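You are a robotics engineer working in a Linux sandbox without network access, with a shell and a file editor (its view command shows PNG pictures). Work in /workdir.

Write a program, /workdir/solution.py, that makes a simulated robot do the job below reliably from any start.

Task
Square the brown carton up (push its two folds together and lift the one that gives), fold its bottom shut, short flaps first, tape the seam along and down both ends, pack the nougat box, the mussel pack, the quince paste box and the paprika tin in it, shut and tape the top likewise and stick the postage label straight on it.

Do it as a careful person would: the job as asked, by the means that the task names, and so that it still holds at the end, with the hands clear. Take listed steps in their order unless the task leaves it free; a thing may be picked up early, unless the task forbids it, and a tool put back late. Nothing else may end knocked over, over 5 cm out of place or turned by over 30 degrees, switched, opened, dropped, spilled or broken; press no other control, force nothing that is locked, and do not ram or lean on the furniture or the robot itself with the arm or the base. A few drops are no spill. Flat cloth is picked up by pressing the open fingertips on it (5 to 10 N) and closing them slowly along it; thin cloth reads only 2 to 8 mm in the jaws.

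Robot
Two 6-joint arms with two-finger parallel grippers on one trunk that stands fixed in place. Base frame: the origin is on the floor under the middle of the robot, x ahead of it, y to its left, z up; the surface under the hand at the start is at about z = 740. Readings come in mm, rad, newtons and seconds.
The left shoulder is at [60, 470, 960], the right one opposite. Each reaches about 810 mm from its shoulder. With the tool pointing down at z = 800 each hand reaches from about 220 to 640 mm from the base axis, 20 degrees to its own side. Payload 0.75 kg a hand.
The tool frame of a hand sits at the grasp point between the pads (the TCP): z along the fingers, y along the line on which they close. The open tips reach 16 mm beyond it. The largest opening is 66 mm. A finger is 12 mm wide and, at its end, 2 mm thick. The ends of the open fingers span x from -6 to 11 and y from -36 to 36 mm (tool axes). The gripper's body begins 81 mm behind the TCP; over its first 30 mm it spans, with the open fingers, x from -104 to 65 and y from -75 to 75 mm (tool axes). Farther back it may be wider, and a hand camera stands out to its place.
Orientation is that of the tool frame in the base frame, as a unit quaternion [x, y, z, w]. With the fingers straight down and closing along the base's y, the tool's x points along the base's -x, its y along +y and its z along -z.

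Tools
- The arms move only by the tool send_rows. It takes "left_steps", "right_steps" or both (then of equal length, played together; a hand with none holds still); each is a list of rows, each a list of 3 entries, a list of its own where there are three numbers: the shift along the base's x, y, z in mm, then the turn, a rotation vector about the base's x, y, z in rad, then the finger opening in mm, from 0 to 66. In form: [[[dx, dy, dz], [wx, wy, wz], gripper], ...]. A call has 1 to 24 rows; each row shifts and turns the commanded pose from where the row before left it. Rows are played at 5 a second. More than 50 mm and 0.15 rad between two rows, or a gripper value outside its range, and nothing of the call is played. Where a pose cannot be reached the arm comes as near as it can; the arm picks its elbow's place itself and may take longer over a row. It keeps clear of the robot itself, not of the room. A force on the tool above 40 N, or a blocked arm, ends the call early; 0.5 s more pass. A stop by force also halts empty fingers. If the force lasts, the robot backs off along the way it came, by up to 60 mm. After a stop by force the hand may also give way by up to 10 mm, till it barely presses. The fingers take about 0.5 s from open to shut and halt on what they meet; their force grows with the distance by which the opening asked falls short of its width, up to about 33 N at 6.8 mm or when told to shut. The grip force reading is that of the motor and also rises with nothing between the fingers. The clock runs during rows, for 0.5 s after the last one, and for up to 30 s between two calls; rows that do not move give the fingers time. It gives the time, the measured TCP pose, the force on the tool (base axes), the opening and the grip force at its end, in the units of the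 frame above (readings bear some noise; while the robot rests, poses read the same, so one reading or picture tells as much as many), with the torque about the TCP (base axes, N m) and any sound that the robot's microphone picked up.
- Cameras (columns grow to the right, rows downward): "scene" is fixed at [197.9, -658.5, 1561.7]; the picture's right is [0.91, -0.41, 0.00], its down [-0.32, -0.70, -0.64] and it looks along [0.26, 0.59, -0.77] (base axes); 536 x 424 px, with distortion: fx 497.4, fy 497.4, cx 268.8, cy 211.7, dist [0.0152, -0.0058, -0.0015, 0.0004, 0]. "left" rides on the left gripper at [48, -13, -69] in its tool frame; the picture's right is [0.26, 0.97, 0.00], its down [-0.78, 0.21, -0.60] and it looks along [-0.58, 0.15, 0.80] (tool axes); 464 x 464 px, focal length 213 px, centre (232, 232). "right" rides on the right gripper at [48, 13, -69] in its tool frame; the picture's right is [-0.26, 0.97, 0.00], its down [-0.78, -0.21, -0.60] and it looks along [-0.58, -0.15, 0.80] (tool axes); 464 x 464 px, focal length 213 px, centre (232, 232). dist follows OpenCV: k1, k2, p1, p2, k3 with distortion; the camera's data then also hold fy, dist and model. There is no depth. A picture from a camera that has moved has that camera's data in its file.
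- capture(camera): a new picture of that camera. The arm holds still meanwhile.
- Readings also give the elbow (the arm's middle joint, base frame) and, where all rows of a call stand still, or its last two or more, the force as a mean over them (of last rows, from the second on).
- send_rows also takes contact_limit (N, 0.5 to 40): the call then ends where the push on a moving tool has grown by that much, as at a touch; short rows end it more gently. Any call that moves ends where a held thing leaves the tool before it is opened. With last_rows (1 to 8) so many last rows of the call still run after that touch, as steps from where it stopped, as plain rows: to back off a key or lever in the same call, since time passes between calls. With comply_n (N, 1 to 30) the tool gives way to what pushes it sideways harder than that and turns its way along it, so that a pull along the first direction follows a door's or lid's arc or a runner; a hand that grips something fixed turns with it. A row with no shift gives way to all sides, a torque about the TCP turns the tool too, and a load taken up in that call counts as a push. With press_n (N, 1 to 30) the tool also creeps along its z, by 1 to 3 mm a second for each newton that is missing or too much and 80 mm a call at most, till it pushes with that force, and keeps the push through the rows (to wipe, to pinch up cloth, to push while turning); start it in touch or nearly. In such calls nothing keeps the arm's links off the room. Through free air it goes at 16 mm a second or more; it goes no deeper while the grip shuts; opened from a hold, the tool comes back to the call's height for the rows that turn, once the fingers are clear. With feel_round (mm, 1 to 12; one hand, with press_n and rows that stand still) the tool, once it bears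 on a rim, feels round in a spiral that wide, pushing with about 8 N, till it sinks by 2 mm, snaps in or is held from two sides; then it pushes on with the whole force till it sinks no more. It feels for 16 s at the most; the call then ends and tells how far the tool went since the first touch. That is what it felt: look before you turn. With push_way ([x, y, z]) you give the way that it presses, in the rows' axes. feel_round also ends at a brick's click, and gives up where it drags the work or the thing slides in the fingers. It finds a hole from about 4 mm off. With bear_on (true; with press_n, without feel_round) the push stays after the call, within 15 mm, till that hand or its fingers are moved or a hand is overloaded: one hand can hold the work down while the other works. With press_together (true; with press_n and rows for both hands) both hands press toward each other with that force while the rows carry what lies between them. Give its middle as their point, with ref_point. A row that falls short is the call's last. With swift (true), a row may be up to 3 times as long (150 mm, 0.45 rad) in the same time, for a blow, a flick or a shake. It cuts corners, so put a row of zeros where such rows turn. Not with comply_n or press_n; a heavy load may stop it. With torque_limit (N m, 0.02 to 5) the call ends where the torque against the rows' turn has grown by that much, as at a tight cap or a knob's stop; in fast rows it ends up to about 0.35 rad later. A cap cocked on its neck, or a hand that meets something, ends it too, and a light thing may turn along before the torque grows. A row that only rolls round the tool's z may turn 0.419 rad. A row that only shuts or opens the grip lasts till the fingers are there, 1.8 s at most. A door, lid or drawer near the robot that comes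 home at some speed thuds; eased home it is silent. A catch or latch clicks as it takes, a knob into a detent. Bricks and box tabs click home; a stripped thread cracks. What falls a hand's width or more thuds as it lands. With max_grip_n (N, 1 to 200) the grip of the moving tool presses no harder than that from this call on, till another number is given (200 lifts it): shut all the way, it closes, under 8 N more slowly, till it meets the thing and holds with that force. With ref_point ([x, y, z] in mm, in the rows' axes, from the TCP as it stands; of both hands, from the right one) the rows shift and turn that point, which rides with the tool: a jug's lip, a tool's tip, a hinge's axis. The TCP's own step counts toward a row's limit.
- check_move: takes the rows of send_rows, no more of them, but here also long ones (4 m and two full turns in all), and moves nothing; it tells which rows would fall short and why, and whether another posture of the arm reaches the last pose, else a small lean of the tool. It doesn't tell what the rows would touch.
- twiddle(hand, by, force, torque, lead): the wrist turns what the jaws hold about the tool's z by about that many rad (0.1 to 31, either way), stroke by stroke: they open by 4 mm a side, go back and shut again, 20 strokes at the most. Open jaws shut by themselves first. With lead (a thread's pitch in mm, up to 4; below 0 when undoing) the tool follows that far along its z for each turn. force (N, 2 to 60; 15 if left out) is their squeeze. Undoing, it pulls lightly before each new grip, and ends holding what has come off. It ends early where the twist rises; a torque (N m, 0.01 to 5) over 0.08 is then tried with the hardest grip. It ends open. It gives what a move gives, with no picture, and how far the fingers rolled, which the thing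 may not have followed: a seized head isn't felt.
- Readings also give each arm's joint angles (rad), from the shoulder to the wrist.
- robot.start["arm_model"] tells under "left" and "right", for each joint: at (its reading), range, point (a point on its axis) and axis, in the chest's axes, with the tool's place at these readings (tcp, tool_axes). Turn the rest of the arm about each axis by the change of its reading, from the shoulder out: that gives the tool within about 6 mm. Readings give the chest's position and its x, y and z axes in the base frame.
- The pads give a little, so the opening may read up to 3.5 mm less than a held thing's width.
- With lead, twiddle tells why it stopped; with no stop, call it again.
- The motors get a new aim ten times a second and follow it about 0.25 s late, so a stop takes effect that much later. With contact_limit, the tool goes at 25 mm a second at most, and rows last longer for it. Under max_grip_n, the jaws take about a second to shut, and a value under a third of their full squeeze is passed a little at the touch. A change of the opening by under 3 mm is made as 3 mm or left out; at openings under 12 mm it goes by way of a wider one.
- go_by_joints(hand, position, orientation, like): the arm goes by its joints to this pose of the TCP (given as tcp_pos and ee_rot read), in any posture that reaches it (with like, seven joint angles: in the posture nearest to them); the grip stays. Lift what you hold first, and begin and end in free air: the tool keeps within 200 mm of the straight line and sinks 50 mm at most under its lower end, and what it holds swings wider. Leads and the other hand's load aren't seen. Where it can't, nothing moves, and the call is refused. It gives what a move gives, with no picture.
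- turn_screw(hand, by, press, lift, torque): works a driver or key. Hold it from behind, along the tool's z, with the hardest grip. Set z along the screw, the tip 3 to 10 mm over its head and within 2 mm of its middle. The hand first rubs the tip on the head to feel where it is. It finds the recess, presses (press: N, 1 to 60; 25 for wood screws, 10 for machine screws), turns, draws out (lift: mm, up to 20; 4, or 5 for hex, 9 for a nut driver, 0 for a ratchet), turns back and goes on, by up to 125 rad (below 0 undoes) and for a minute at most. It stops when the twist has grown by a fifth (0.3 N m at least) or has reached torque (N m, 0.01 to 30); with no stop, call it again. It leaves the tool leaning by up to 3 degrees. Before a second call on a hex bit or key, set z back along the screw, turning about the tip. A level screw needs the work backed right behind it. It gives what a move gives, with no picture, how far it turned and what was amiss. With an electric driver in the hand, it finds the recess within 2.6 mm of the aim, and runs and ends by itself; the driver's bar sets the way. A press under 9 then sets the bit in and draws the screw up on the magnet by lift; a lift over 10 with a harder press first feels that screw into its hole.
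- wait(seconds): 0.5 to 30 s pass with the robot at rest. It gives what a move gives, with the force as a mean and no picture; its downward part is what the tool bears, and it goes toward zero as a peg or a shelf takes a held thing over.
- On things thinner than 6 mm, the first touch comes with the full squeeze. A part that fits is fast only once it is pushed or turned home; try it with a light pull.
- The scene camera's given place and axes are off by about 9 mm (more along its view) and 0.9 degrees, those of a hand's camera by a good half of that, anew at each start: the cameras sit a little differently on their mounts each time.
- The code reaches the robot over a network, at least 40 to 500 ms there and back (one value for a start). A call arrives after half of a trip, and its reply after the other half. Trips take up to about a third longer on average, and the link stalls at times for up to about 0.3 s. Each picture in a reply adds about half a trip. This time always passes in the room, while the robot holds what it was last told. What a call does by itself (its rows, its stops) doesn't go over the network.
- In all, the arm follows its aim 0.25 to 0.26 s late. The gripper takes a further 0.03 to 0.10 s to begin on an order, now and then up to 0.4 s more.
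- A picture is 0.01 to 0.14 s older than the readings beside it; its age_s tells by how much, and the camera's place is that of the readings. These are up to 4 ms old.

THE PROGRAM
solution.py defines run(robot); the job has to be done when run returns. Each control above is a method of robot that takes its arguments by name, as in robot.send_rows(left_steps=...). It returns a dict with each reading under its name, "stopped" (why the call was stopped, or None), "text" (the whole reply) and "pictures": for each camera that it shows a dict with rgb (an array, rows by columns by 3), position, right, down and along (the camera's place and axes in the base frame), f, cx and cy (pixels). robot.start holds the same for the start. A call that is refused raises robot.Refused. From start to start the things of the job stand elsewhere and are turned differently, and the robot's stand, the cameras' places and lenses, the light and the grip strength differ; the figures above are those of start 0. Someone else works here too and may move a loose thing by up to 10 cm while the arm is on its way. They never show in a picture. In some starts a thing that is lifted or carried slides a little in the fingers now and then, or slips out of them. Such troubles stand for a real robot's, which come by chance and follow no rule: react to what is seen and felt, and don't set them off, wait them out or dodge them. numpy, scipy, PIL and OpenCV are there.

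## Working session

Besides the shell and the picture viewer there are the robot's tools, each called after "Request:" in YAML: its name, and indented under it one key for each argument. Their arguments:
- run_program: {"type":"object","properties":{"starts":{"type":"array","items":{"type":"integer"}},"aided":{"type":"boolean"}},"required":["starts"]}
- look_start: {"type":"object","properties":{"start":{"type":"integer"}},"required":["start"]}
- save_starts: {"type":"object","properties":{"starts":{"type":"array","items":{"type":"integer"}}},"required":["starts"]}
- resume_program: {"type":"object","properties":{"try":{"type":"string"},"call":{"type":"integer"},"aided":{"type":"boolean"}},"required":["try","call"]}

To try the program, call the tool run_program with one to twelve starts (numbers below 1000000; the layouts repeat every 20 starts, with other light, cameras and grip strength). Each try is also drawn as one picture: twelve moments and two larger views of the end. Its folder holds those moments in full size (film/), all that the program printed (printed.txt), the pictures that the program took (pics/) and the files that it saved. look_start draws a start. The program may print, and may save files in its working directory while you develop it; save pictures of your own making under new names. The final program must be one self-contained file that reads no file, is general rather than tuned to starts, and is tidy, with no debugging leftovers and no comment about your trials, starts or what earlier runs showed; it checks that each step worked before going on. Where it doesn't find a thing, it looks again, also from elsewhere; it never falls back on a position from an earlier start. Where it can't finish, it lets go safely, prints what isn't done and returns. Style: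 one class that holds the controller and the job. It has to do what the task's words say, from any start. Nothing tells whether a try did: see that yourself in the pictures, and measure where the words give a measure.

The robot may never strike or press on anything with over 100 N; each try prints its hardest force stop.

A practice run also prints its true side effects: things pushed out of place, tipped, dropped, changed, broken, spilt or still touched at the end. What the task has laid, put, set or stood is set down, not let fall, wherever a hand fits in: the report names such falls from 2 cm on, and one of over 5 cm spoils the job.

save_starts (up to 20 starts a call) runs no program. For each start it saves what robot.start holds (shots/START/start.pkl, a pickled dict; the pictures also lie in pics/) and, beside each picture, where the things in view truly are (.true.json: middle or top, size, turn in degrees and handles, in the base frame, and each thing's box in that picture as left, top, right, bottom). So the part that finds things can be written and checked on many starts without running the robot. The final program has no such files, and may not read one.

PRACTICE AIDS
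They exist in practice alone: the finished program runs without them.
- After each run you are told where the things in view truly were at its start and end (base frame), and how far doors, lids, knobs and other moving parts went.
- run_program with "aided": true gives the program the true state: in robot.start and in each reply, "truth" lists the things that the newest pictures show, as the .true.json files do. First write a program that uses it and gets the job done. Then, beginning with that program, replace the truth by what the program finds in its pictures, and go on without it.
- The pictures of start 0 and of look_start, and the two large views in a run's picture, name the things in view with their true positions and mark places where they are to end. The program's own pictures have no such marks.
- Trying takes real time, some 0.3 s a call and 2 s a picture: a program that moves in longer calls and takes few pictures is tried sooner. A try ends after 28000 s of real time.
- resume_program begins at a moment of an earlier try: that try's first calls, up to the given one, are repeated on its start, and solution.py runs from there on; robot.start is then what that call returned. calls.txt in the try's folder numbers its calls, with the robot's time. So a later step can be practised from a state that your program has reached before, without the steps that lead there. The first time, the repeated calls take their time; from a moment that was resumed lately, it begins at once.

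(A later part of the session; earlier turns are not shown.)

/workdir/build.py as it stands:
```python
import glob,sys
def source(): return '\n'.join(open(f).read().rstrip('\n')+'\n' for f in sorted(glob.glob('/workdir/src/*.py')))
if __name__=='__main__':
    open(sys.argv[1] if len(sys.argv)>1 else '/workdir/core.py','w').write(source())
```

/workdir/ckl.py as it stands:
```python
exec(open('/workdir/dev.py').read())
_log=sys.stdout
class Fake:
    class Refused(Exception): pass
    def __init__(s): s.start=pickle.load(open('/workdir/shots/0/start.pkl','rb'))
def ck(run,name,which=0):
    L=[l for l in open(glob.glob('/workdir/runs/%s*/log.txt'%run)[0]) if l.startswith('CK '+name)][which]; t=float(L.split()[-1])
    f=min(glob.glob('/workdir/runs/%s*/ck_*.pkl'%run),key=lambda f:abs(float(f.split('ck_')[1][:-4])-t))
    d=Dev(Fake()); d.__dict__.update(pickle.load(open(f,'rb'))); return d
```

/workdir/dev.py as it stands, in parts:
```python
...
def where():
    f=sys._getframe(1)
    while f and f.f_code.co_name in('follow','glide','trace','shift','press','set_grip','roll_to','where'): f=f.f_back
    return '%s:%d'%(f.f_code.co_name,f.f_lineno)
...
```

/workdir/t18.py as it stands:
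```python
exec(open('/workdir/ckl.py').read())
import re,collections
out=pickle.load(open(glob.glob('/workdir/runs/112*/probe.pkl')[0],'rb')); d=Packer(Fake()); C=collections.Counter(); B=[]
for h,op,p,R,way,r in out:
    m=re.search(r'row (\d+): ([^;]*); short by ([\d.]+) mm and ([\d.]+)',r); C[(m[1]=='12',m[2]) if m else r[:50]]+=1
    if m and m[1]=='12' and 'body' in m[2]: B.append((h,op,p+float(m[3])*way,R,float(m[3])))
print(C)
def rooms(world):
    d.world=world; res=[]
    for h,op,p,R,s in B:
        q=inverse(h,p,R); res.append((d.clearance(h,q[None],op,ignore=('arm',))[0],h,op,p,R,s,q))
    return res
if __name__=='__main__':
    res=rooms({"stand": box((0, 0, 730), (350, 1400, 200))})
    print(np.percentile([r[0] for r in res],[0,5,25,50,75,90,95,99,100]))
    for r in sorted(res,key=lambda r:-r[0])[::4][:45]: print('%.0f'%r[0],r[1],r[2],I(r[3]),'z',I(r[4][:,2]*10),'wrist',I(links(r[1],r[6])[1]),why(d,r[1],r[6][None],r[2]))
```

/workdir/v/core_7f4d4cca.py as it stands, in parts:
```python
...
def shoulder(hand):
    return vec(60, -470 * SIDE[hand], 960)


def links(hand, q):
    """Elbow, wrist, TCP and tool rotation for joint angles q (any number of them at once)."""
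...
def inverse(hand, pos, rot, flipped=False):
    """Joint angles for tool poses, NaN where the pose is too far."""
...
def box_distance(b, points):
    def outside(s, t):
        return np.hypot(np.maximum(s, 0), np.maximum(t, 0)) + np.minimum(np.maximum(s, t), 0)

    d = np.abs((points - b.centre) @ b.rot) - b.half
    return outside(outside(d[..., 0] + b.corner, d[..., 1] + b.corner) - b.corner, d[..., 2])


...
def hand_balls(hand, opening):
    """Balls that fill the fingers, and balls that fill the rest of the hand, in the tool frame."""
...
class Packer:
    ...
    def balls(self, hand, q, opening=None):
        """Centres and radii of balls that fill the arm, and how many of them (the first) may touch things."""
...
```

```bash
cd /workdir && cat src/30_eyes.py; sed -n 150,220p dev.py; cat stub_dev.py
```

```text
    # ------------------------------------------------------------------ looking

    def view(self, camera, picture):
        """A picture with its camera's data, and with the parts that show the robot's arms marked."""
        focal, centre = vec(picture["f"], picture.get("fy", picture["f"])), vec(picture["cx"], picture["cy"])
        pos, rot = vec(*picture["position"]), np.column_stack([picture[axis] for axis in ("right", "down", "along")])
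        view = Record(camera=camera, rgb=picture["rgb"], focal=focal, centre=centre, mount=(pos, rot))
        inside = np.ones(view.rgb.shape[:2], np.float32)
        if "dist" in picture:
            lens = np.array([[focal[0], 0, centre[0]], [0, focal[1], centre[1]], [0, 0, 1]]), vec(*picture["dist"])
            view.rgb, inside = cv2.undistort(view.rgb, *lens), cv2.erode(cv2.undistort(inside, *lens), np.ones((7, 7)))
        if camera in SIDE:
            tool_pos, tool_rot = self.read_pose(camera)
            view.mount, view.joints = ((pos - tool_pos) @ tool_rot, tool_rot.T @ rot), self.reading(camera)
        view.pos, view.rot = true_camera(view, self.errors[camera])
        balls = []
        for hand in SIDE:
            centres, radii, _ = self.balls(hand, self.joints(hand), self.gap(hand))
            upper_arm = np.linspace(shoulder(hand), links(hand, self.joints(hand))[0], 8)
            balls += [np.column_stack([centres, 1.05 * radii + 3]), np.insert(upper_arm, 3, 55, axis=1)]
        balls = np.vstack(balls)
        view.clear = open_sight(view, balls[:, :3], balls[:, 3]) * (inside > 0.99)
        return self.develop(view) if self.white else view

    def develop(self, view):
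        view.pos, view.rot = true_camera(view, self.errors[view.camera])
        white, gain = self.white[view.camera]
        view.tone = (tones(view.rgb) - white) * gain
        view.edges = edge_fields(view)
        return view

    def snapshot(self, camera):
        return self.view(camera, self.call("capture", camera=camera)["pictures"][camera])

    def camera_poses(self, hand, eye, rot):
        """The tool poses that put a hand's camera at places."""
        rot = rot @ self.mount[hand][1].T
        return eye - rot @ self.mount[hand][0], rot

    def peek(self, hand, target, azimuth, elevation=55.0, distance=300.0):
        """Takes a picture of target from about that side of it and that far off."""
        aside, higher, roll = grid([-40, -20, 0, 20, 40], [-12, 0, 12, 24], np.arange(0, 360, 30))
        ways = tilted(np.maximum(90 - elevation - higher, 5), azimuth + aside + 180)
        rot = frame(ways, x=np.cross(ways, Z)) @ spin(Z, roll) @ spin(-X, 16)
        pos, rot = self.camera_poses(hand, target - distance * ways, rot)
        stroke = self.choose(hand, pos[:, None], rot[:, None], np.abs(aside) / 30 + np.abs(higher) / 15, 40, 15)
        self.begin(stroke, busy=self.pushing())
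        return self.snapshot(hand)

    def look(self, target, attempt=0, hands=SIDE, distance=300.0):
        """Pictures of a place from the hands that are free and can get there, and from the scene camera."""
        views = []
        for hand in hands:
            if hand not in self.held and not self.push[hand].any():
                azimuth = 180 + SIDE[hand] * (55, 100, 20)[attempt % 3]
                try:
                    views.append(self.peek(hand, target, azimuth, (55, 62, 70)[attempt % 3], distance))
                except RuntimeError:
                    continue
        return views + [self.snapshot("scene")]

    def survey(self):
        """Looks all over the table, and learns from the pictures how the joints and the cameras are off."""
        self.world["unknown table"] = box((600, 0, TABLE + 40), (2000, 2400, 170))
        self.world["unknown back"] = box((800, 0, TABLE + 110), (400, 2400, 330))
        for hand in SIDE:
            self.mount[hand] = self.view(hand, self.robot.start["pictures"][hand]).mount
            self.by_joints(hand, self.joints(hand))
        self.rest("right")
        views = []
        for hand in SIDE:
            for *eye, x, y, roll in SURVEY[hand]:
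                rot = frame(vec(x, y, TABLE) - eye, y=-X) @ spin(Z, roll)
                self.travel(hand, inverse(hand, *self.camera_poses(hand, vec(*eye), rot)))
                views.append(self.snapshot(hand))
            self.rest(hand)
        views.append(self.snapshot("scene"))
        self.errors = calibrate(views, matches(views))
        self.offset = {hand: self.errors[hand][:6] for hand in SIDE}
        self.white = {camera: colour_cast([v for v in views if v.camera == camera]) for camera in CAMERAS}
        del self.world["unknown table"], self.world["unknown back"]
        self.map_table([self.develop(view) for view in views])

    def map_table(self, views):
        """Finds everything on the table."""
        def find(shape, low, high, z, yaws, tries=4):
            return search(shape, views, low, high, self.table + z, np.arange(*yaws), tries)

        shapes = {name: solid(*GOODS[name]) for name in GOODS}
        fits = {name: find(shape, (180, -250), (720, 500), TRAY, (0, 180, 15)) for name, shape in shapes.items()}
        heights = [refine(shapes[name], fit.place, views, True, 1).place[2] - TRAY for name, fit in fits.items()]
        shapes["label"], shapes["gun"] = label_shape(), gun_shape()
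        fits["label"] = find(shapes["label"], (180, -250), (720, 500), TRAY + FEEDER[2], (0, 360, 12))
        heights += [refine(shapes["label"], fits["label"].place, views, True, 1).place[2] - TRAY - FEEDER[2]] * 2
        fits["gun"] = find(shapes["gun"], (250, -850), (680, -250), TRAY + 29, (0, 360, 10))
        self.table = np.median(heights)
        self.world["table"] = box((600, 0, self.table - 50), (2000, 2400, 100))
        for name, fit in fits.items():
            fit = refine(shapes[name], fit.place + (self.table - TABLE) * vec(0, 0, 1, 0), views, first=1)
            self.note(name, shapes[name], fit.place)
        middle = np.mean([self.things[name].place[:2] for name in (*GOODS, "label")], 0)
        for name, size, near in (("board of goods", (235, 330, TRAY), middle),
                                 ("board of gun", (330, 160, TRAY), self.things["gun"].place[:2])):
            place = find(tray_shape(size), near - 60, near + 60, 0, (0, 180, 6), 8).place
            self.world[name] = box(place[:3] + TRAY / 2 * Z, size, spin(Z, place[3]))
        basin = find(tray_shape((220, 300, 70), "yellow"), (600, -600), (950, 500), 0, (-30, 30, 6))
        if basin.edge > 0.25:
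            for name, size in (("basin", (225, 305, 75)), ("basin cloth", (170, 200, 120))):
                self.world[name] = box(basin.place[:3] + size[2] / 2 * Z, size, spin(Z, basin.place[3]))
        leaflet = find(leaflet_shape(), (480, -600), (850, 300), 0, (-30, 30, 5))
        if leaflet.edge > 0.3:
            self.world["leaflet"] = leaflet_box(leaflet.place)
        self.table_edge = find(table_edge_shape(), (100, -200), (400, -199), 0, (0, 1)).place[0]
        self.place_flat(find(flat_shape(), (250, -550), (680, 150), 0, (0, 360, 6)))

    def note(self, name, shape, place):
        """Records where a thing is."""
        self.things[name] = Record(shape=shape, place=place)
        pos, rot = place[:3], spin(Z, place[3])
        if name == "gun":
            self.world.update(gun_boxes(pos, rot))
        elif name == "label":
            self.world["label"] = box(pos, (*LABEL, 1), rot)
            if pos[2] < self.table + TRAY + FEEDER[2] + 8:
                self.world["feeder"] = box(pos + rot @ vec(26, 0, -FEEDER[2] / 2), FEEDER, rot)
        else:
            self.world[name] = box(pos + shape.boxes[0].centre, 2 * shape.boxes[0].half, rot)

    def grounded(self, name, place):
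        """A thing's place, with the height of what it lies on there."""
        if name == "label":
            return place
        floors = [self.world["board of goods"], self.world["board of gun"]]
        raised = self.within(place) or any(box_distance(b, vec(*place[:2], b.centre[2])) < 0 for b in floors)
        return vec(*place[:2], self.table + TRAY * raised + 29 * (name == "gun"), place[3])

    def within(self, place):
        """Whether a place lies, seen from above, within the standing carton's walls."""
        off = np.abs((place[:3] - self.carton.pos) @ self.carton.rot[:, ::2])
        return self.carton.rot[2, 1] > 0.9 and (off < (LENGTH / 2, WIDTH / 2)).all()

    def spot(self, name, views, fell_at=None):
        """Finds a thing again in some views, where it was or not far off; gives how far it has moved, or None."""
        def doubtful(fit, edge):
            return fit.edge < edge or (fit.colour < 0.1 and (fit.edge < 0.58 or norm(fit.place[:2] - thing.place[:2]) > 12))

        thing = self.things[name]
        fit = changed(refine(thing.shape, thing.place, views), shape=thing.shape)
        if doubtful(fit, 0.5):
            near, span = (thing.place[:2], 130) if fell_at is None else (fell_at[:2], 190)
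            for shape in sides_up(*GOODS[name]) if name in GOODS and fell_at is not None else [thing.shape]:
                other = search(shape, views, near - span, near + span, thing.place[2], np.arange(0, 360, 12))
                other = changed(refine(shape, self.grounded(name, other.place), views), shape=shape)
                fit = max(fit, other, key=lambda fit: fit.score)
        if doubtful(fit, 0.38) or fit.score < 0.55:
            return None
        self.note(name, fit.shape, fit.place)
        return norm(fit.place[:2] - thing.place[:2]) + abs(wrap(fit.place[3] - thing.place[3], 180))

    def find_again(self, name, fell_at=None):
        """Looks for a thing from one side after another until it is found."""
        views = []
        for attempt in range(4):
            near = self.things[name].place[:3] if fell_at is None else vec(*fell_at[:2], self.table)
            views += self.look(near, attempt, distance=300 + 30 * attempt)
            if self.spot(name, views, near if attempt else fell_at) is not None:
                return
        raise RuntimeError(f"the {name} is not to be found")

    def imagine(self, carton):
        self.world.update(carton_boxes(carton))
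        for name, b in self.inside.items():
            self.world["carton with " + name] = box(carton.pos + carton.rot @ b.centre, 2 * b.half, carton.rot @ b.rot)

    def believe(self, carton):
        self.carton = carton
        self.imagine(carton)

    def place_flat(self, fit):
        self.believe(Record(pos=fit.place[:3] + BOARD * Z, rot=spin(Z, fit.place[3]), angle=0.0, flaps=np.zeros((2, 4))))

    def see_flat(self):
        """Finds the carton while it lies flat; tells whether it does."""
        near, views = self.carton.pos[:2], []
        for attempt in range(2):
            views += self.look(vec(*near, self.table), attempt, distance=340)
            yaws = heading(self.carton.rot[:, 0]) + np.arange(-48, 49, 6)
            fit = search(flat_shape(), views, near - 130, near + 130, self.table, yaws)
            if fit.edge > 0.42 and fit.colour > 0.2:
                self.place_flat(fit)
                return True
        return False

    def see_carton(self, hands=SIDE, **freedom):
        """Finds the carton, which should be much as it is thought to be."""
        self.believe(set_on(self.carton, self.table))
        views = []
        for attempt, (reach, swing) in enumerate(((64 if len(self.taped) > 1 else 24, 12), (72, 28))):
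            views += self.look(self.carton.pos + 30 * Z, attempt, hands, 320)
            carton = self.match_carton([self.carton], views, reach=reach, swing=swing, **freedom)
            if carton.score > (LIKELY if attempt else SURE):
                self.believe(carton)
                return carton
        raise RuntimeError("the carton is not as it should be")

    def check_carton(self, views):
        """Raises an error if the views show the carton elsewhere than it is thought to be.

        Where a closer look has just put the carton back at the same place, that counts.
        """
        def differ(one, other):
            return norm(carton_points(one) - carton_points(other)).mean() > 9

        carton = self.match_carton([self.carton], views, reach=0, swing=0)
        if carton.score < LIKELY and (self.doubted is None or differ(self.doubted, self.carton)):
            other = self.match_carton([self.carton], views, reach=104, swing=20)
            carton = other if other.score > carton.score + 0.1 else carton
        if carton.score > SURE and differ(carton, self.carton):
            self.doubted = self.carton
            self.believe(carton)
            raise RuntimeError("the carton has moved")

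    def see_anyhow(self, before, *midway):
        """Finds the carton when it may be as it should be after a step, as it was midway or before, or have fallen."""
        guesses = [self.carton, *midway] + [before] * (before is not self.carton)
        if any(guess.angle < 60 and abs(guess.rot[2, 1]) < 0.5 for guess in guesses) and self.see_flat():
            return
        guesses = [set_on(changed(guess, angle=max(guess.angle, 45.0)), self.table) for guess in guesses]
        fallen = [set_on(way, self.table) for way in tipped(guesses[-1])]
        freedom = dict(loose={BOTTOM, TOP} - self.taped, shear=20 * (before.flaps[BOTTOM].max() < 60))
        self.world["carton somewhere"] = box(before.pos, (300, 300, 2 * (self.table + 250 - before.pos[2])))
        views = []
        try:
            for attempt, (reach, swing) in enumerate(((48, 12), (96, 28), (136, 44))):
                views += self.look(before.pos * [1, 1, 0] + (self.table + 100) * Z, attempt, distance=360)
                best = self.match_carton(guesses, views, reach=reach, swing=swing, **freedom)
                if attempt and best.score < SURE:
                    other = self.match_carton(fallen, views, reach=reach, swing=swing)
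                    best = other if other.score > best.score + 0.04 else best
                if best.score > (SURE, SURE, LIKELY)[attempt]:
                    self.believe(best)
                    return
        finally:
            del self.world["carton somewhere"]
        raise RuntimeError("the carton is not to be found")

    def match_carton(self, guesses, views, **freedom):
        """The best fit near any of the guesses; of several, one counts more or less as the bottom's tape shows on it."""
        fits = [fit_carton(guess, views, **freedom) for guess in guesses]
        if len(fits) > 1 and BOTTOM in self.sealed:
            fits = [changed(fit, score=fit.score + 0.08 * np.sum(np.array(tape_shares(fit, BOTTOM, views)) - 0.5)) for fit in fits]
        return max(fits, key=lambda fit: fit.score)
    talk=getattr(s,'talk',True) and not set(st)&{'strain','reach_toward','best_spot','peek','easiest'} and st[3:4]!=['pack_good'] or getattr(s,'talk',0)==2
    try: b=Packer.choose(s,hand,pos,rot,cost,want,least,leap,opening,touch,ignore,beside)
    except RuntimeError:
        if talk:
            try: b=Packer.choose(s,hand,pos,rot,cost,want,-200,leap,opening,touch,ignore); say('   no option',hand,sys._getframe(1).f_code.co_name,why(s,hand,b.q,opening,touch,ignore))
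            except RuntimeError:
                P,R=np.broadcast_arrays(np.asarray(pos,float)[...,None],rot); q=np.concatenate([inverse(hand,P[...,0],R,f) for f in(0,1)]); r=q-s.offset[hand]
                say('   no option',hand,sys._getframe(1).f_code.co_name,'of',len(q),'reach',(q[...,2]>ELBOW_BEND+.43).sum(0),'limits',((np.minimum(r-LOW,HIGH-r).min(-1)>.05)&(np.abs(r[...,4])>.2)&(q[...,2]>ELBOW_BEND+.43)).sum(0))
        raise
    if talk and s.clearance(hand,b.q,opening,touch,ignore+('arm',)).min()<min(want,10)-5: say('   tight',hand,sys._getframe(1).f_code.co_name,why(s,hand,b.q,opening,touch,ignore))
    return b
Dev.choose=choose_dev
def roll_dev(d,*marks,**k):
    if not getattr(d,'probing',True) or not hasattr(d.robot,'capture'): return Packer.roll_to(d,*marks,**k)
    v=d.verbose; d.verbose=False; n=len(d.heard)
    try: Packer.roll_to(d,*marks,**k)
    finally: d.verbose=v
    top,ahead,left=lid(d.carton); F=np.column_stack([ahead,left,Z]); h=''.join(w[0] for w in d.heard[n:].replace('rip','rip ').replace('snap','snap ').replace(',','').split()).upper()
    line='%-12s enc %s gap %.1f'%(I(marks[-1]),I((d.tip('right')-top)@F),d.gap('right'))
    if marks[-1][2]>55 or marks[-1][1]<-35 or marks[-1][0]==30:
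        t={x['name']:x for x in d.call('capture',camera='scene').get('truth',[])}.get('red tape gun')
        if t and d.k:
            top2,a2,l2=lid(changed(d.k,pos=d.mine(d.k.pos),rot=d.T[0]@d.k.rot)); F2=np.column_stack([a2,l2,Z]); c=(d.mine(t['centre'])-top2)@F2; w=unit(c-(d.mine(t['handles'][0])-top2)@F2)
            side=unit(np.cross(w,-Y)); side=side*np.sign(np.cross(w,side)@-Y); x=np.cos(.185)*w-np.sin(.185)*side; y=np.sin(.185)*w+np.cos(.185)*side
            line+=' | true %s lean %.0f tilt %s G %.0f'%(I(c+141.5*x-50.5*y),np.degrees(np.arctan2(x[0],-x[2])),t['tilt'],d.now['right_grasp_force'])
    say('    [%d] roll'%d.n,line,h)
Dev.roll_to=roll_dev
exec(open('/workdir/dev.py').read())
def run(robot): go(robot,until=lambda s,n:getattr(s,'fails',0)>=5 or s.now['t']>2400)
```

```bash
cd /workdir && export OMP_NUM_THREADS=1 OPENBLAS_NUM_THREADS=1 && cat solution.py | head -60; python3 t18.py | head -60
```

```text
exec(open('/workdir/dev.py').read())
import re
def run(robot):
    d=Packer(robot); rng=np.random.default_rng(1); out=[]; t0=time.time()
    d.world['ped']=box((60,-470,900),(150,150,260),corner=75); d.world['ped2']=box((60,470,900),(150,150,260),corner=75)
    while len(out)<700 and time.time()-t0<330:
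        h='right' if rng.random()<.75 else 'left'; s=SIDE[h]; op=rng.choice([0.,44.,66.])
        p=vec(rng.uniform(100,420),-s*rng.uniform(-150,650),rng.uniform(745,1080)); R=frame(tilted(rng.uniform(0,110),rng.uniform(0,360)),x=-Z)@spin(Z,rng.uniform(0,360))
        way=unit(vec(rng.uniform(0,1),rng.uniform(-.3,.3),rng.uniform(0,1))); P=p+np.linspace(160,0,9)[:,None]*way
        q=inverse(h,P,np.broadcast_to(R,(9,3,3)))
        if np.isnan(q).any() or (np.minimum(q-LOW,HIGH-q)<.1).any() or (q[:,4]<.2).any() or np.abs(np.diff(q,axis=0)).max()>.6: continue
        room=d.clearance(h,q,op,ignore=('arm',))
        if room[0]<45 or room[-1]>0: continue
        path=np.linspace(d.reading(h),q[0],12)[1:]
        if d.clearance(h,path,op).min()<25 or (path[:,4]<.2).any(): continue
        a,A=d.read_pose(h); rows=[]
        for b,B in list(zip(*forward(h,path)))+[(p,R)]:
            rows.append([(b-a).tolist(),rotvec(B@A.T).tolist(),float(op)]); a,A=b,B
        try: r=robot.check_move(**{h+'_steps':rows})['text']
        except robot.Refused as e: r='refused %s'%e
        out.append((h,op,p,R,way,r))
    pickle.dump(out,open('probe.pkl','wb')); say(len(out))
Counter({(True, "the arm would meet the robot's body"): 527, 'every row is in reach': 173})
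[-45.88 -15.24  -2.28   2.92  15.47  47.17  60.    60.    60.  ]
60 right 44.0 190 -552 1002 z 5 -7 -5 wrist 95 -408 1104 stand 134 @0 (-95 15 -107)
60 right 0.0 154 -474 949 z 0 -2 -10 wrist 150 -428 1143 stand 102 @0 (4 -1 15)
60 right 44.0 198 -442 995 z 2 9 3 wrist 149 -627 939 stand 66 @0 (14 -64 -91)
60 right 66.0 218 -466 915 z 6 -1 -8 wrist 100 -445 1075 stand 68 @0 (-4 34 15)
60 right 0.0 205 -471 1006 z 7 -5 -4 wrist 55 -372 1093 stand 145 @0 (14 64 -91)
60 right 44.0 137 -356 1021 z 9 3 -4 wrist -33 -410 1110 stand 159 @0 (-24 64 -91)
60 right 0.0 150 -514 959 z 4 1 -9 wrist 76 -538 1142 stand 112 @0 (4 1 15)
60 right 0.0 180 -454 908 z -1 -1 -10 wrist 202 -443 1106 stand 62 @0 (-4 -1 15)
60 right 44.0 206 -469 1027 z 8 -3 -5 wrist 46 -417 1134 stand 177 @0 (6 -25 6)
60 right 44.0 235 -404 918 z 8 -2 -6 wrist 75 -371 1033 stand 79 @0 (51 13 -84)
60 right 0.0 111 -474 987 z 0 -1 -10 wrist 102 -458 1185 stand 140 @0 (4 1 15)
60 right 0.0 195 -498 1041 z 5 -9 -1 wrist 101 -322 1055 stand 137 @0 (-24 64 -91)
54 right 0.0 173 -550 899 z 1 -6 -8 wrist 156 -435 1062 stand 54 @0 (4 1 15)
47 right 66.0 191 -363 905 z -2 8 -5 wrist 238 -527 1008 stand 47 @0 (-95 15 -107)
44 right 44.0 213 -449 915 z 1 10 -3 wrist 194 -640 971 stand 44 @0 (14 64 -91)
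41 right 66.0 140 -344 910 z -6 7 -5 wrist 255 -478 1002 stand 41 @0 (4 34 15)
39 right 44.0 200 -534 940 z 0 -10 1 wrist 194 -336 919 stand 39 @0 (51 13 -84)
37 left 44.0 209 649 964 z 10 -1 2 wrist 13 662 929 stand 37 @0 (-95 -15 -133)
35 left 44.0 179 435 886 z -7 4 -6 wrist 322 365 1008 stand 35 @0 (4 23 15)
33 right 66.0 182 -427 895 z -7 4 -6 wrist 317 -509 1017 stand 33 @0 (-4 -34 15)
31 right 0.0 221 -287 825 z 1 -0 -10 wrist 205 -282 1024 stand 31 @0 (13 9 -27)
29 left 66.0 275 515 902 z 5 9 -2 wrist 178 345 941 stand 29 @0 (14 64 -91)
28 right 0.0 238 -282 806 z 2 -0 -10 wrist 205 -276 1003 stand 28 @0 (16 12 -40)
28 left 0.0 267 472 801 z 2 -2 -10 wrist 219 506 992 stand 28 @0 (-24 64 -91)
27 left 0.0 221 234 804 z -2 -1 -10 wrist 260 260 999 stand 27 @0 (16 -12 -40)
25 right 44.0 234 -361 841 z 0 9 -4 wrist 226 -540 930 stand 25 @0 (51 13 -84)
22 right 0.0 184 -196 861 z -8 4 -4 wrist 347 -284 935 stand 22 @0 (4 1 15)
21 right 0.0 256 -477 798 z 2 -3 -9 wrist 212 -417 983 stand 21 @0 (-95 15 -107)
19 right 0.0 155 -228 863 z -7 -1 -7 wrist 288 -211 1011 stand 19 @0 (4 -1 15)
18 left 44.0 243 138 778 z 0 1 -10 wrist 242 120 976 stand 18 @0 (16 34 -40)
18 right 0.0 144 -106 862 z 8 -0 -6 wrist -11 -98 987 stand 18 @0 (-4 -1 15)
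17 left 0.0 319 511 860 z 9 -2 -3 wrist 136 557 925 stand 17 @0 (-95 15 -133)
16 left 0.0 251 12 777 z 2 0 -10 wrist 218 4 974 stand 16 @0 (14 64 -91)
15 right 44.0 228 -84 787 z -2 3 -9 wrist 275 -151 969 stand 15 @0 (16 34 -40)
15 left 66.0 298 479 922 z 3 9 2 wrist 233 294 886 stand 15 @0 (-95 15 -133)
14 left 44.0 218 242 792 z -5 7 -5 wrist 313 96 889 stand 14 @0 (-4 -23 15)
13 right 44.0 217 -156 803 z -6 -4 -7 wrist 336 -73 941 stand 13 @0 (4 -23 15)
12 left 44.0 216 -50 803 z -5 -6 -7 wrist 314 64 935 stand 12 @0 (-4 -23 15)
12 right 0.0 201 -14 827 z -8 6 1 wrist 356 -137 804 stand 12 @0 (-4 -1 15)
11 left 66.0 225 589 846 z -1 8 -6 wrist 241 429 965 stand 11 @0 (13 -42 -27)
11 right 0.0 302 19 809 z 1 10 -2 wrist 283 -176 849 stand 11 @0 (-95 -15 -133)
10 right 44.0 214 -581 798 z -6 1 -8 wrist 336 -608 954 stand 10 @0 (4 23 15)
10 right 0.0 131 -256 972 z -2 9 3 wrist 174 -441 912 stand 10 @0 (-95 15 -133)
10 left 0.0 127 162 873 z -9 -3 0 wrist 315 228 864 stand 10 @0 (-16 -12 -40)
9 right 0.0 107 -314 856 z 3 1 -10 wrist 50 -333 1046 stand 9 @0 (4 -1 15)
```

```bash
cd /workdir && export OMP_NUM_THREADS=1 OPENBLAS_NUM_THREADS=1 && cat > t19.py <<'E'
exec(open('/workdir/t18.py').read().split("if __name__")[0])
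from scipy.optimize import minimize
Q=[(h,op,inverse(h,p,R),p,R) for h,op,p,R,s in B]
C=[];RR=[];SH=[]
for h,op,q,p,R in Q:
    c,r,soft=d.balls(h,q[None],op); C.append(np.vstack([c[0],p+R@vec(0,0,-35)])); RR.append(np.r_[r,0]); SH.append(shoulder(h))
C=np.array(C);RR=np.array(RR);SH=np.array(SH)
def room(x,parts=False):
    xf,zt,rp,zp,rf=x; r=RR.copy(); r[:,-1]=rf
    a=(box_distance(box((0,0,730),(2*xf,1400,2*(zt-730))),C)-r)
    b=(box_distance(box((0,0,0),(2*rp,2*rp,2*zp),corner=rp),C-SH[:,None]*[1,1,0])-r)
    if parts: return a,b
    return np.minimum(a.min(1),b.min(1))
def loss(x):
    e=room(x); return np.mean(np.where(e>0,3*np.minimum(e,25),-np.maximum(e,-40)))
best=min((minimize(loss,x0,method='Nelder-Mead',options=dict(maxiter=500)) for x0 in ([180,832,80,1000,30],[185,835,110,1050,35])),key=lambda r:r.fun)
print(best.x,best.fun); e=room(best.x); print(np.percentile(e,[0,5,25,50,75,90,95,99,100]))
a,b=room(best.x,True)
for i in np.argsort(-e)[:40]:
    h,op,q,p,R=Q[i]; print('%.0f'%e[i],'st %.0f ped %.0f'%(a[i].min(),b[i].min()),h,op,I(p),'z',I(R[:,2]*10),'x',I(R[:,0]*10),'wrist',I(links(h,q)[1]),'q',q)
E
python3 t19.py
```

```text
Counter({(True, "the arm would meet the robot's body"): 527, 'every row is in reach': 173})
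[181.49 830.96 100.24 945.63  47.72] 11.734919759876604
[-52.08 -27.84 -12.79  -4.46   0.03   3.93   6.77  26.93  53.59]
54 st 167 ped 54 right 44.0 206 -469 1027 z 8 -3 -5 x -3 6 -7 wrist 46 -417 1134 q [ 1.83 -1.13  2.73 -0.91  2.03  2.41]
43 st 158 ped 43 right 44.0 137 -356 1021 z 9 3 -4 x 4 -9 3 wrist -33 -410 1110 q [ 2.57 -0.79  2.71 -0.84  1.96  0.35]
36 st 127 ped 36 right 0.0 176 -651 1037 z -2 -10 0 x 10 -2 0 wrist 214 -455 1031 q [ 0.1  -0.31  2.77 -1.36  1.77 -2.22]
29 st 142 ped 29 right 0.0 205 -471 1006 z 7 -5 -4 x -6 -7 -3 wrist 55 -372 1093 q [ 1.62 -0.82  2.79 -0.87  1.9   1.01]
28 st 129 ped 28 right 0.0 274 -490 1047 z 8 -6 1 x 6 8 -1 wrist 113 -375 1018 q [ 1.06 -0.44  2.93 -1.57  1.75 -2.37]
28 st 139 ped 28 right 66.0 127 -602 998 z 6 -5 -6 x -1 6 -8 wrist 0 -495 1110 q [-2.74 -1.05  2.79  0.88  1.85 -1.6 ]
24 st 139 ped 24 right 0.0 111 -474 987 z 0 -1 -10 x -9 5 -1 wrist 102 -458 1185 q [ 0.28 -1.16  2.56 -0.09  1.72  0.81]
22 st 136 ped 22 right 0.0 195 -498 1041 z 5 -9 -1 x -8 -5 4 wrist 101 -322 1055 q [ 1.3  -0.42  2.73 -0.91  2.08  0.59]
18 st 133 ped 18 right 44.0 190 -552 1002 z 5 -7 -5 x 1 -5 8 wrist 95 -408 1104 q [ 1.06 -1.01  2.8  -0.92  1.84 -0.96]
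15 st 15 ped 207 left 0.0 251 12 777 z 2 0 -10 x -6 -8 -1 wrist 218 4 974 q [ 1.24  0.73  1.45 -0.21  0.96  2.32]
14 st 14 ped 17 left 66.0 298 479 922 z 3 9 2 x 9 -4 3 wrist 233 294 886 q [ 0.79  0.55  2.46 -1.14  1.81 -1.37]
13 st 127 ped 13 left 0.0 167 498 977 z 5 3 -8 x -7 7 -1 wrist 77 430 1142 q [ 1.17 -1.19  2.71 -0.59  1.75  0.38]
12 st 26 ped 12 left 0.0 267 472 801 z 2 -2 -10 x 1 -10 2 wrist 219 506 992 q [-0.22 -0.08  2.78  0.78  0.32  0.76]
12 st 12 ped 201 left 44.0 243 138 778 z 0 1 -10 x -6 -8 -1 wrist 242 120 976 q [ 1.09  0.48  1.92 -0.06  0.82  2.08]
11 st 11 ped 18 right 0.0 258 -585 804 z 2 -5 -8 x -2 -9 5 wrist 217 -487 974 q [-0.11  0.02  2.81 -1.53  0.48 -0.12]
10 st 10 ped 124 right 0.0 155 -228 863 z -7 -1 -7 x 3 -9 -2 wrist 288 -211 1011 q [ 0.85  0.28  2.11  0.47  1.37 -1.34]
10 st 10 ped 18 right 44.0 129 -342 867 z -6 -5 -6 x 7 -0 -7 wrist 253 -243 988 q [ 0.87  0.24  2.31  0.15  1.51 -2.57]
9 st 9 ped 164 left 44.0 145 135 898 z -9 -2 3 x 3 -9 2 wrist 334 177 848 q [0.82 0.84 1.82 1.2  2.04 1.84]
8 st 8 ped 212 right 0.0 132 -128 855 z 3 -4 -9 x -3 -9 2 wrist 74 -58 1033 q [ 1.54  0.4   1.81 -0.32  1.31  0.42]
7 st 7 ped 15 right 0.0 155 -246 864 z -2 7 -6 x 10 1 -3 wrist 202 -393 991 q [ 0.5  -0.07  2.79  1.4   0.88  2.51]
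7 st 7 ped 31 right 44.0 242 -559 791 z 2 1 -10 x -8 6 -1 wrist 211 -578 987 q [-0.62 -0.    2.71  0.46  0.39 -0.37]
7 st 7 ped 23 right 0.0 226 -462 850 z -0 -9 -4 x -4 3 -8 wrist 229 -276 922 q [ 0.85  0.41  2.45 -0.65  1.42  2.52]
7 st 7 ped 90 left 44.0 217 330 787 z -6 8 -2 x 3 4 8 wrist 345 179 819 q [ 0.8   0.94  1.76 -0.07  1.86 -0.59]
7 st 7 ped 195 right 44.0 228 -84 787 z -2 3 -9 x -1 -9 -3 wrist 275 -151 969 q [ 0.98  0.48  1.96  0.68  0.66 -1.02]
7 st 10 ped 7 right 44.0 234 -361 841 z 0 9 -4 x -9 -1 -4 wrist 226 -540 930 q [-0.4   0.31  2.73  1.17  1.15 -1.88]
7 st 7 ped 216 left 0.0 186 79 854 z 5 0 -9 x -6 7 -3 wrist 96 71 1032 q [ 1.48  0.37  1.86 -0.57  0.99  1.04]
7 st 91 ped 7 left 66.0 192 359 991 z 0 -10 -2 x -4 -2 9 wrist 186 553 1037 q [-0.58 -0.35  2.77  1.    1.74  0.17]
7 st 7 ped 178 left 0.0 149 138 856 z -5 -0 -8 x -5 -8 4 wrist 259 147 1023 q [1.02 0.34 1.97 0.56 1.19 1.66]
7 st 7 ped 12 right 0.0 246 -347 839 z 0 10 -3 x 1 3 9 wrist 244 -537 900 q [-0.35  0.47  2.65  1.23  1.27  0.11]
7 st 21 ped 7 right 0.0 267 -465 799 z 3 -2 -9 x 3 -9 3 wrist 210 -418 985 q [ 0.34 -0.05  2.8  -1.07  0.37 -0.54]
6 st 6 ped 203 right 44.0 217 -156 803 z -6 -4 -7 x -2 9 -4 wrist 336 -73 941 q [0.96 0.77 1.49 0.25 1.65 2.39]
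6 st 6 ped 70 left 0.0 201 252 848 z 1 -1 -10 x -3 -9 1 wrist 182 279 1045 q [ 1.   -0.12  2.52 -0.01  0.58  2.26]
6 st 6 ped 28 right 0.0 204 -446 818 z -9 2 -4 x 3 -4 -9 wrist 381 -494 898 q [-0.07  0.58  2.2   0.17  1.52 -2.7 ]
6 st 6 ped 16 left 66.0 211 430 848 z -5 -5 -7 x -4 -6 7 wrist 310 537 985 q [-0.26  0.17  2.45  0.42  1.28  0.41]
6 st 6 ped 11 left 66.0 225 589 846 z -1 8 -6 x -8 3 5 wrist 241 429 965 q [ 0.22  0.12  2.72 -1.06  1.06  0.51]
6 st 6 ped 78 left 0.0 179 261 863 z -6 -6 -5 x -8 5 4 wrist 302 381 964 q [ 0.35  0.25  2.46  0.96  1.26 -0.67]
6 st 6 ped 109 right 0.0 147 -208 853 z -3 1 -10 x -1 -10 -1 wrist 202 -225 1044 q [ 1.05  0.04  2.32  0.37  0.88 -0.68]
5 st 5 ped 112 left 44.0 285 379 815 z -1 10 1 x 10 1 -0 wrist 298 181 799 q [ 0.88  0.96  1.86 -0.66  1.91 -1.77]
5 st 9 ped 5 right 0.0 242 -533 911 z 7 7 1 x -5 6 -6 wrist 97 -669 898 q [-1.39  0.48  2.62  1.    1.65 -2.16]
5 st 12 ped 5 right 66.0 195 -428 876 z -7 7 0 x -3 -3 -9 wrist 341 -564 870 q [-0.32  0.65  2.26  0.44  1.81 -2.55]
```

```bash
cd /workdir && export OMP_NUM_THREADS=1 OPENBLAS_NUM_THREADS=1 && cat > t19b.py <<'E'
exec(open('/workdir/t18.py').read().split("if __name__")[0])
from scipy.optimize import minimize
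def local(h,op):
    return np.vstack([[(0,s*(op/2+1),15,1) for s in(-1,1)],hand_balls(h,op)[1]])
B=[b for b in B if inverse(b[0],b[2],b[3])[2]<2.7]
L=np.array([local(h,op) for h,op,p,R,s in B]); P=np.array([b[2] for b in B]); RS=np.array([b[3] for b in B]); SH=np.array([shoulder(b[0]) for b in B])
def room(x):
    xf,zt,rp,zp,rf,zf=x; l=np.concatenate([L,np.broadcast_to([0,0,zf,rf],(len(L),1,4))],1); C=P[:,None]+l[...,:3]@np.swapaxes(RS,1,2); r=l[...,3]
    a=(box_distance(box((0,0,730),(2*xf,1400,2*(zt-730))),C)-r)
    b=(box_distance(box((0,0,0),(2*rp,2*rp,2*zp),corner=rp),C-SH[:,None]*[1,1,0])-r)
    return np.minimum(a.min(1),b.min(1))
def loss(x):
    e=room(x); return np.mean(np.where(e>0,3*np.minimum(e,25),-np.maximum(e,-40)))
best=min((minimize(loss,x0,method='Nelder-Mead',options=dict(maxiter=700)) for x0 in ([180,832,100,960,45,-35],[185,835,110,1000,30,-20],[185,835,110,1000,55,-50])),key=lambda r:r.fun)
print(len(B),best.x,best.fun); e=room(best.x); print(np.percentile(e,[0,5,25,50,75,90,95,99,100]))
for x in ([180,831,100,960,48,-35],[182,832,100,960,40,-25]): print(x,loss(x),np.percentile(room(x),[0,5,25,50,75,90,95,99,100]))
E
python3 t19b.py; W=200 ./lg.sh 104_start145 | sed -n 1,60p; cat lg.sh
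```

```text
Counter({(True, "the arm would meet the robot's body"): 527, 'every row is in reach': 173})
432 [182.24 830.65 100.72 944.77  48.23 -35.48] 10.276851761898188
[-52.04 -28.34 -11.22  -3.64   0.     3.81   5.69  10.25  25.87]
[180, 831, 100, 960, 48, -35] 10.707675534165332 [-52.4  -29.37 -11.13  -3.37   0.98   4.52   6.49  10.52  14.87]
[182, 832, 100, 960, 40, -25] 11.187326020165232 [-50.3  -29.54 -11.29  -4.2    0.46   4.7    7.21  11.76  15.44]
== looking over the table t 0
   flat e 0.61 c 0.65 c 347 -304 743 yaw -93.9 th 0 fl 0 0 0 0 | 0 0 0 0 | true c 353 -301 746 yaw -93.9 up 0 0 100 th 2 fl 0 0 0 0 | 0 0 0 0
frame: yaw -0.4 shift at centre -4 -0 -1 res ['-1 -0 -0', '-1 -1 -0', '1 -0 -0', '1 -0 -0', '0 -0 -0', '-0 0 -0', '0 2 3'] edge 196 []
offsets [array([ 0.79, -0.03,  0.06, -1.2 ,  0.17, -0.11]), array([-0.83,  0.39, -0.12,  1.44,  1.75,  1.08])] c 347 -304 743 yaw -93.9 th 0 fl 0 0 0 0 | 0 0 0 0
== squaring the carton up t 115
  place 365 -305 87 strain 11.1 now 347 -304 86 strain 15.5 (16 s)
CK drag 365 -305 call 55 t 146
   [63] fit 0.38 c 346 -302 743 yaw -94.8 th 0 fl 0 0 0 0 | 0 0 0 0 (lrs, 0 s) ##   T th 2 fl 0 0 0 0 | 0 0 0 0  err -1 -0 -3 -0.5
   flat e 0.60 c 0.57 c 362 -302 743 yaw -92.3 th 0 fl 0 0 0 0 | 0 0 0 0 | true c 362 -302 746 yaw -93.0 up 0 -0 100 th 2 fl -0 0 0 0 | 0 0 0 0
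CK open_up  call 76 t 174
   [83] fit 0.39 c 362 -303 743 yaw -92.5 th 0 fl 0 0 0 0 | 0 0 0 0 (lrs, 0 s) ##   T th 2 fl -0 -0 0 0 | 0 0 0 0  err 0 -1 -3 0.4
   [108] fit 0.40 c 354 -260 793 yaw -88.0 th 44 fl 0 0 0 0 | 0 0 0 0 (lrs, 1 s) ##   T th 45 fl 0 -0 0 1 | 0 0 1 1  err -1 -0 -1 -0.7
CK stand_up  call 109 t 226
   [113] fit 0.40 c 355 -259 793 yaw -87.4 th 44 fl 0 0 0 0 | 0 0 0 0 (lrs, 0 s) ##   T th 45 fl 0 -0 0 1 | 0 0 1 1  err 0 0 -1 -0.1
  [115] STOPPED stopped in row 11 (right hand): the held thing left the tool; the commanded pose is now the measured one
  FAILED stand_up  : stopped in row 11 (right hand): the held thing left the tool; the commanded pose is now the measured one @ follow:956 < glide:975 < trace:979 < stand_up:1852
   [133] fit 0.41 c 337 -289 787 yaw -84.2 th 38 fl 0 0 0 0 | 0 0 0 0 (lrs, 2 s) ##   T th 39 fl 1 -0 -1 0 | 1 0 1 -0  err -2 -0 -2 -0.4
CK stand_up  call 134 t 260
   tight right plan_stand stand 5 @1 (14 64 -91); table 66 @1 (4 23 15)
  [137] ! right hand out of reach, appro row 8 (row 8: the arm would meet the robot's body; short by 22.0 mm and 0.07 rad)
  [138] ! right hand out of reach, appro row 1 (row 1: the arm would meet the robot's body; short by 22.0 mm and 0.122 rad)
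  [139] ! right hand out of reach, appro row 1 (row 1: the arm would meet the robot's body; short by 23.0 mm and 0.122 rad)
  FAILED stand_up  : the right hand fell short @ follow:956 < pass_through:1188 < travel:1203 < begin:1219
  [143] ! right hand out of reach, appro row 2 (row 2: the arm would meet the robot's body; short by 5.0 mm and 0.14 rad)
  [144] ! right hand out of reach, appro row 1 (row 1: the arm would meet the robot's body; short by 5.0 mm and 0.14 rad)
  [145] ! right hand out of reach, appro row 1 (row 1: the arm would meet the robot's body; short by 6.0 mm and 0.14 rad)
   [156] fit 0.44 c 339 -291 789 yaw -83.7 th 39 fl 0 0 0 0 | 0 0 0 0 (lrs, 1 s) ##   T th 39 fl 1 -0 -1 0 | 1 0 1 -0  err 0 -2 -0 0.1
CK stand_up  call 157 t 288
  [158] ! right hand out of reach, appro row 6 (row 6: the arm would meet the robot's body; short by 17.0 mm and 0.122 rad)
  [159] ! right hand out of reach, appro row 1 (row 1: the arm would meet the robot's body; short by 20.0 mm and 0.14 rad)
  [160] ! right hand out of reach, appro row 1 (row 1: the arm would meet the robot's body; short by 16.0 mm and 0.14 rad)
  FAILED stand_up  : the right hand fell short @ follow:956 < pass_through:1188 < travel:1203 < begin:1219
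  [164] ! right hand out of reach, appro row 1 (row 1: the arm would meet the robot's body; short by 7.0 mm and 0.105 rad)
  [165] ! right hand out of reach, appro row 1 (row 1: the arm would meet the robot's body; short by 7.0 mm and 0.122 rad)
  [166] ! right hand out of reach, appro row 1 (row 1: the arm would meet the robot's body; short by 7.0 mm and 0.122 rad)
   [177] fit 0.44 c 339 -291 789 yaw -83.7 th 39 fl 0 0 0 0 | 0 0 0 0 (lrs, 1 s) ##   T th 39 fl 1 -0 -1 0 | 1 0 1 -0  err 0 -2 -0 0.1
CK stand_up  call 178 t 311
  [179] ! right hand out of reach, appro row 5 (row 5: the arm would meet the robot's body; short by 7.0 mm and 0.052 rad)
  [180] ! right hand out of reach, appro row 1 (row 1: the arm would meet the robot's body; short by 7.0 mm and 0.07 rad)
  [181] ! right hand out of reach, appro row 1 (row 1: the arm would meet the robot's body; short by 7.0 mm and 0.07 rad)
  FAILED stand_up  : the right hand fell short @ follow:956 < pass_through:1188 < travel:1203 < begin:1219
  [185] ! right hand out of reach, appro row 1 (row 1: the arm would meet the robot's body; short by 7.0 mm and 0.122 rad)
  [186] ! right hand out of reach, appro row 1 (row 1: the arm would meet the robot's body; short by 7.0 mm and 0.122 rad)
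  [187] ! right hand out of reach, appro row 1 (row 1: the arm would meet the robot's body; short by 7.0 mm and 0.122 rad)
   [198] fit 0.44 c 339 -290 789 yaw -83.9 th 39 fl 0 0 0 0 | 0 0 0 0 (lrs, 1 s) ##   T th 39 fl 1 -0 -1 0 | 1 0 1 -0  err -0 -1 -0 -0.1
CK stand_up  call 199 t 333
  [200] ! right hand out of reach, appro row 5 (row 5: the arm would meet the robot's body; short by 6.0 mm and 0.035 rad)
  [201] ! right hand out of reach, appro row 1 (row 1: the arm would meet the robot's body; short by 7.0 mm and 0.07 rad)
  [202] ! right hand out of reach, appro row 1 (row 1: the arm would meet the robot's body; short by 9.0 mm and 0.07 rad)
  FAILED stand_up  : the right hand fell short @ follow:956 < pass_through:1188 < travel:1203 < begin:1219
  [206] ! right hand out of reach, appro row 1 (row 1: the arm would meet the robot's body; short by 7.0 mm and 0.122 rad)
  [207] ! right hand out of reach, appro row 1 (row 1: the arm would meet the robot's body; short by 7.0 mm and 0.122 rad)
  [208] ! right hand out of reach, appro row 1 (row 1: the arm would meet the robot's body; short by 7.0 mm and 0.122 rad)
   [219] fit 0.44 c 339 -291 789 yaw -83.6 th 39 fl 0 0 0 0 | 0 0 0 0 (lrs, 1 s) ##   T th 39 fl 1 -0 -1 0 | 1 0 1 -0  err -0 -2 -0 0.2
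CK stand_up  call 220 t 354
end t 354 calls 220
#!/bin/bash
# compact log: lg.sh RUN [v]  (v: with motion lines)
R=$(ls -d /workdir/runs/$1* | head -1)
if [ "$2" = v ]; then cat $R/log.txt; else grep -v '^    \[' $R/log.txt; fi | sed -e 's/up [-0-9]* [-0-9]* [-0-9]* //' -e 's/^ *true  *c [-0-9]* [-0-9]* [-0-9]* yaw [-0-9.]* /   T /' | awk '/^   T /{printf " ##%s\n",$0;p=0;next}{if(p)printf "\n";printf "%s",$0;p=1}END{print ""}' | cut -c1-${W:-230}
```

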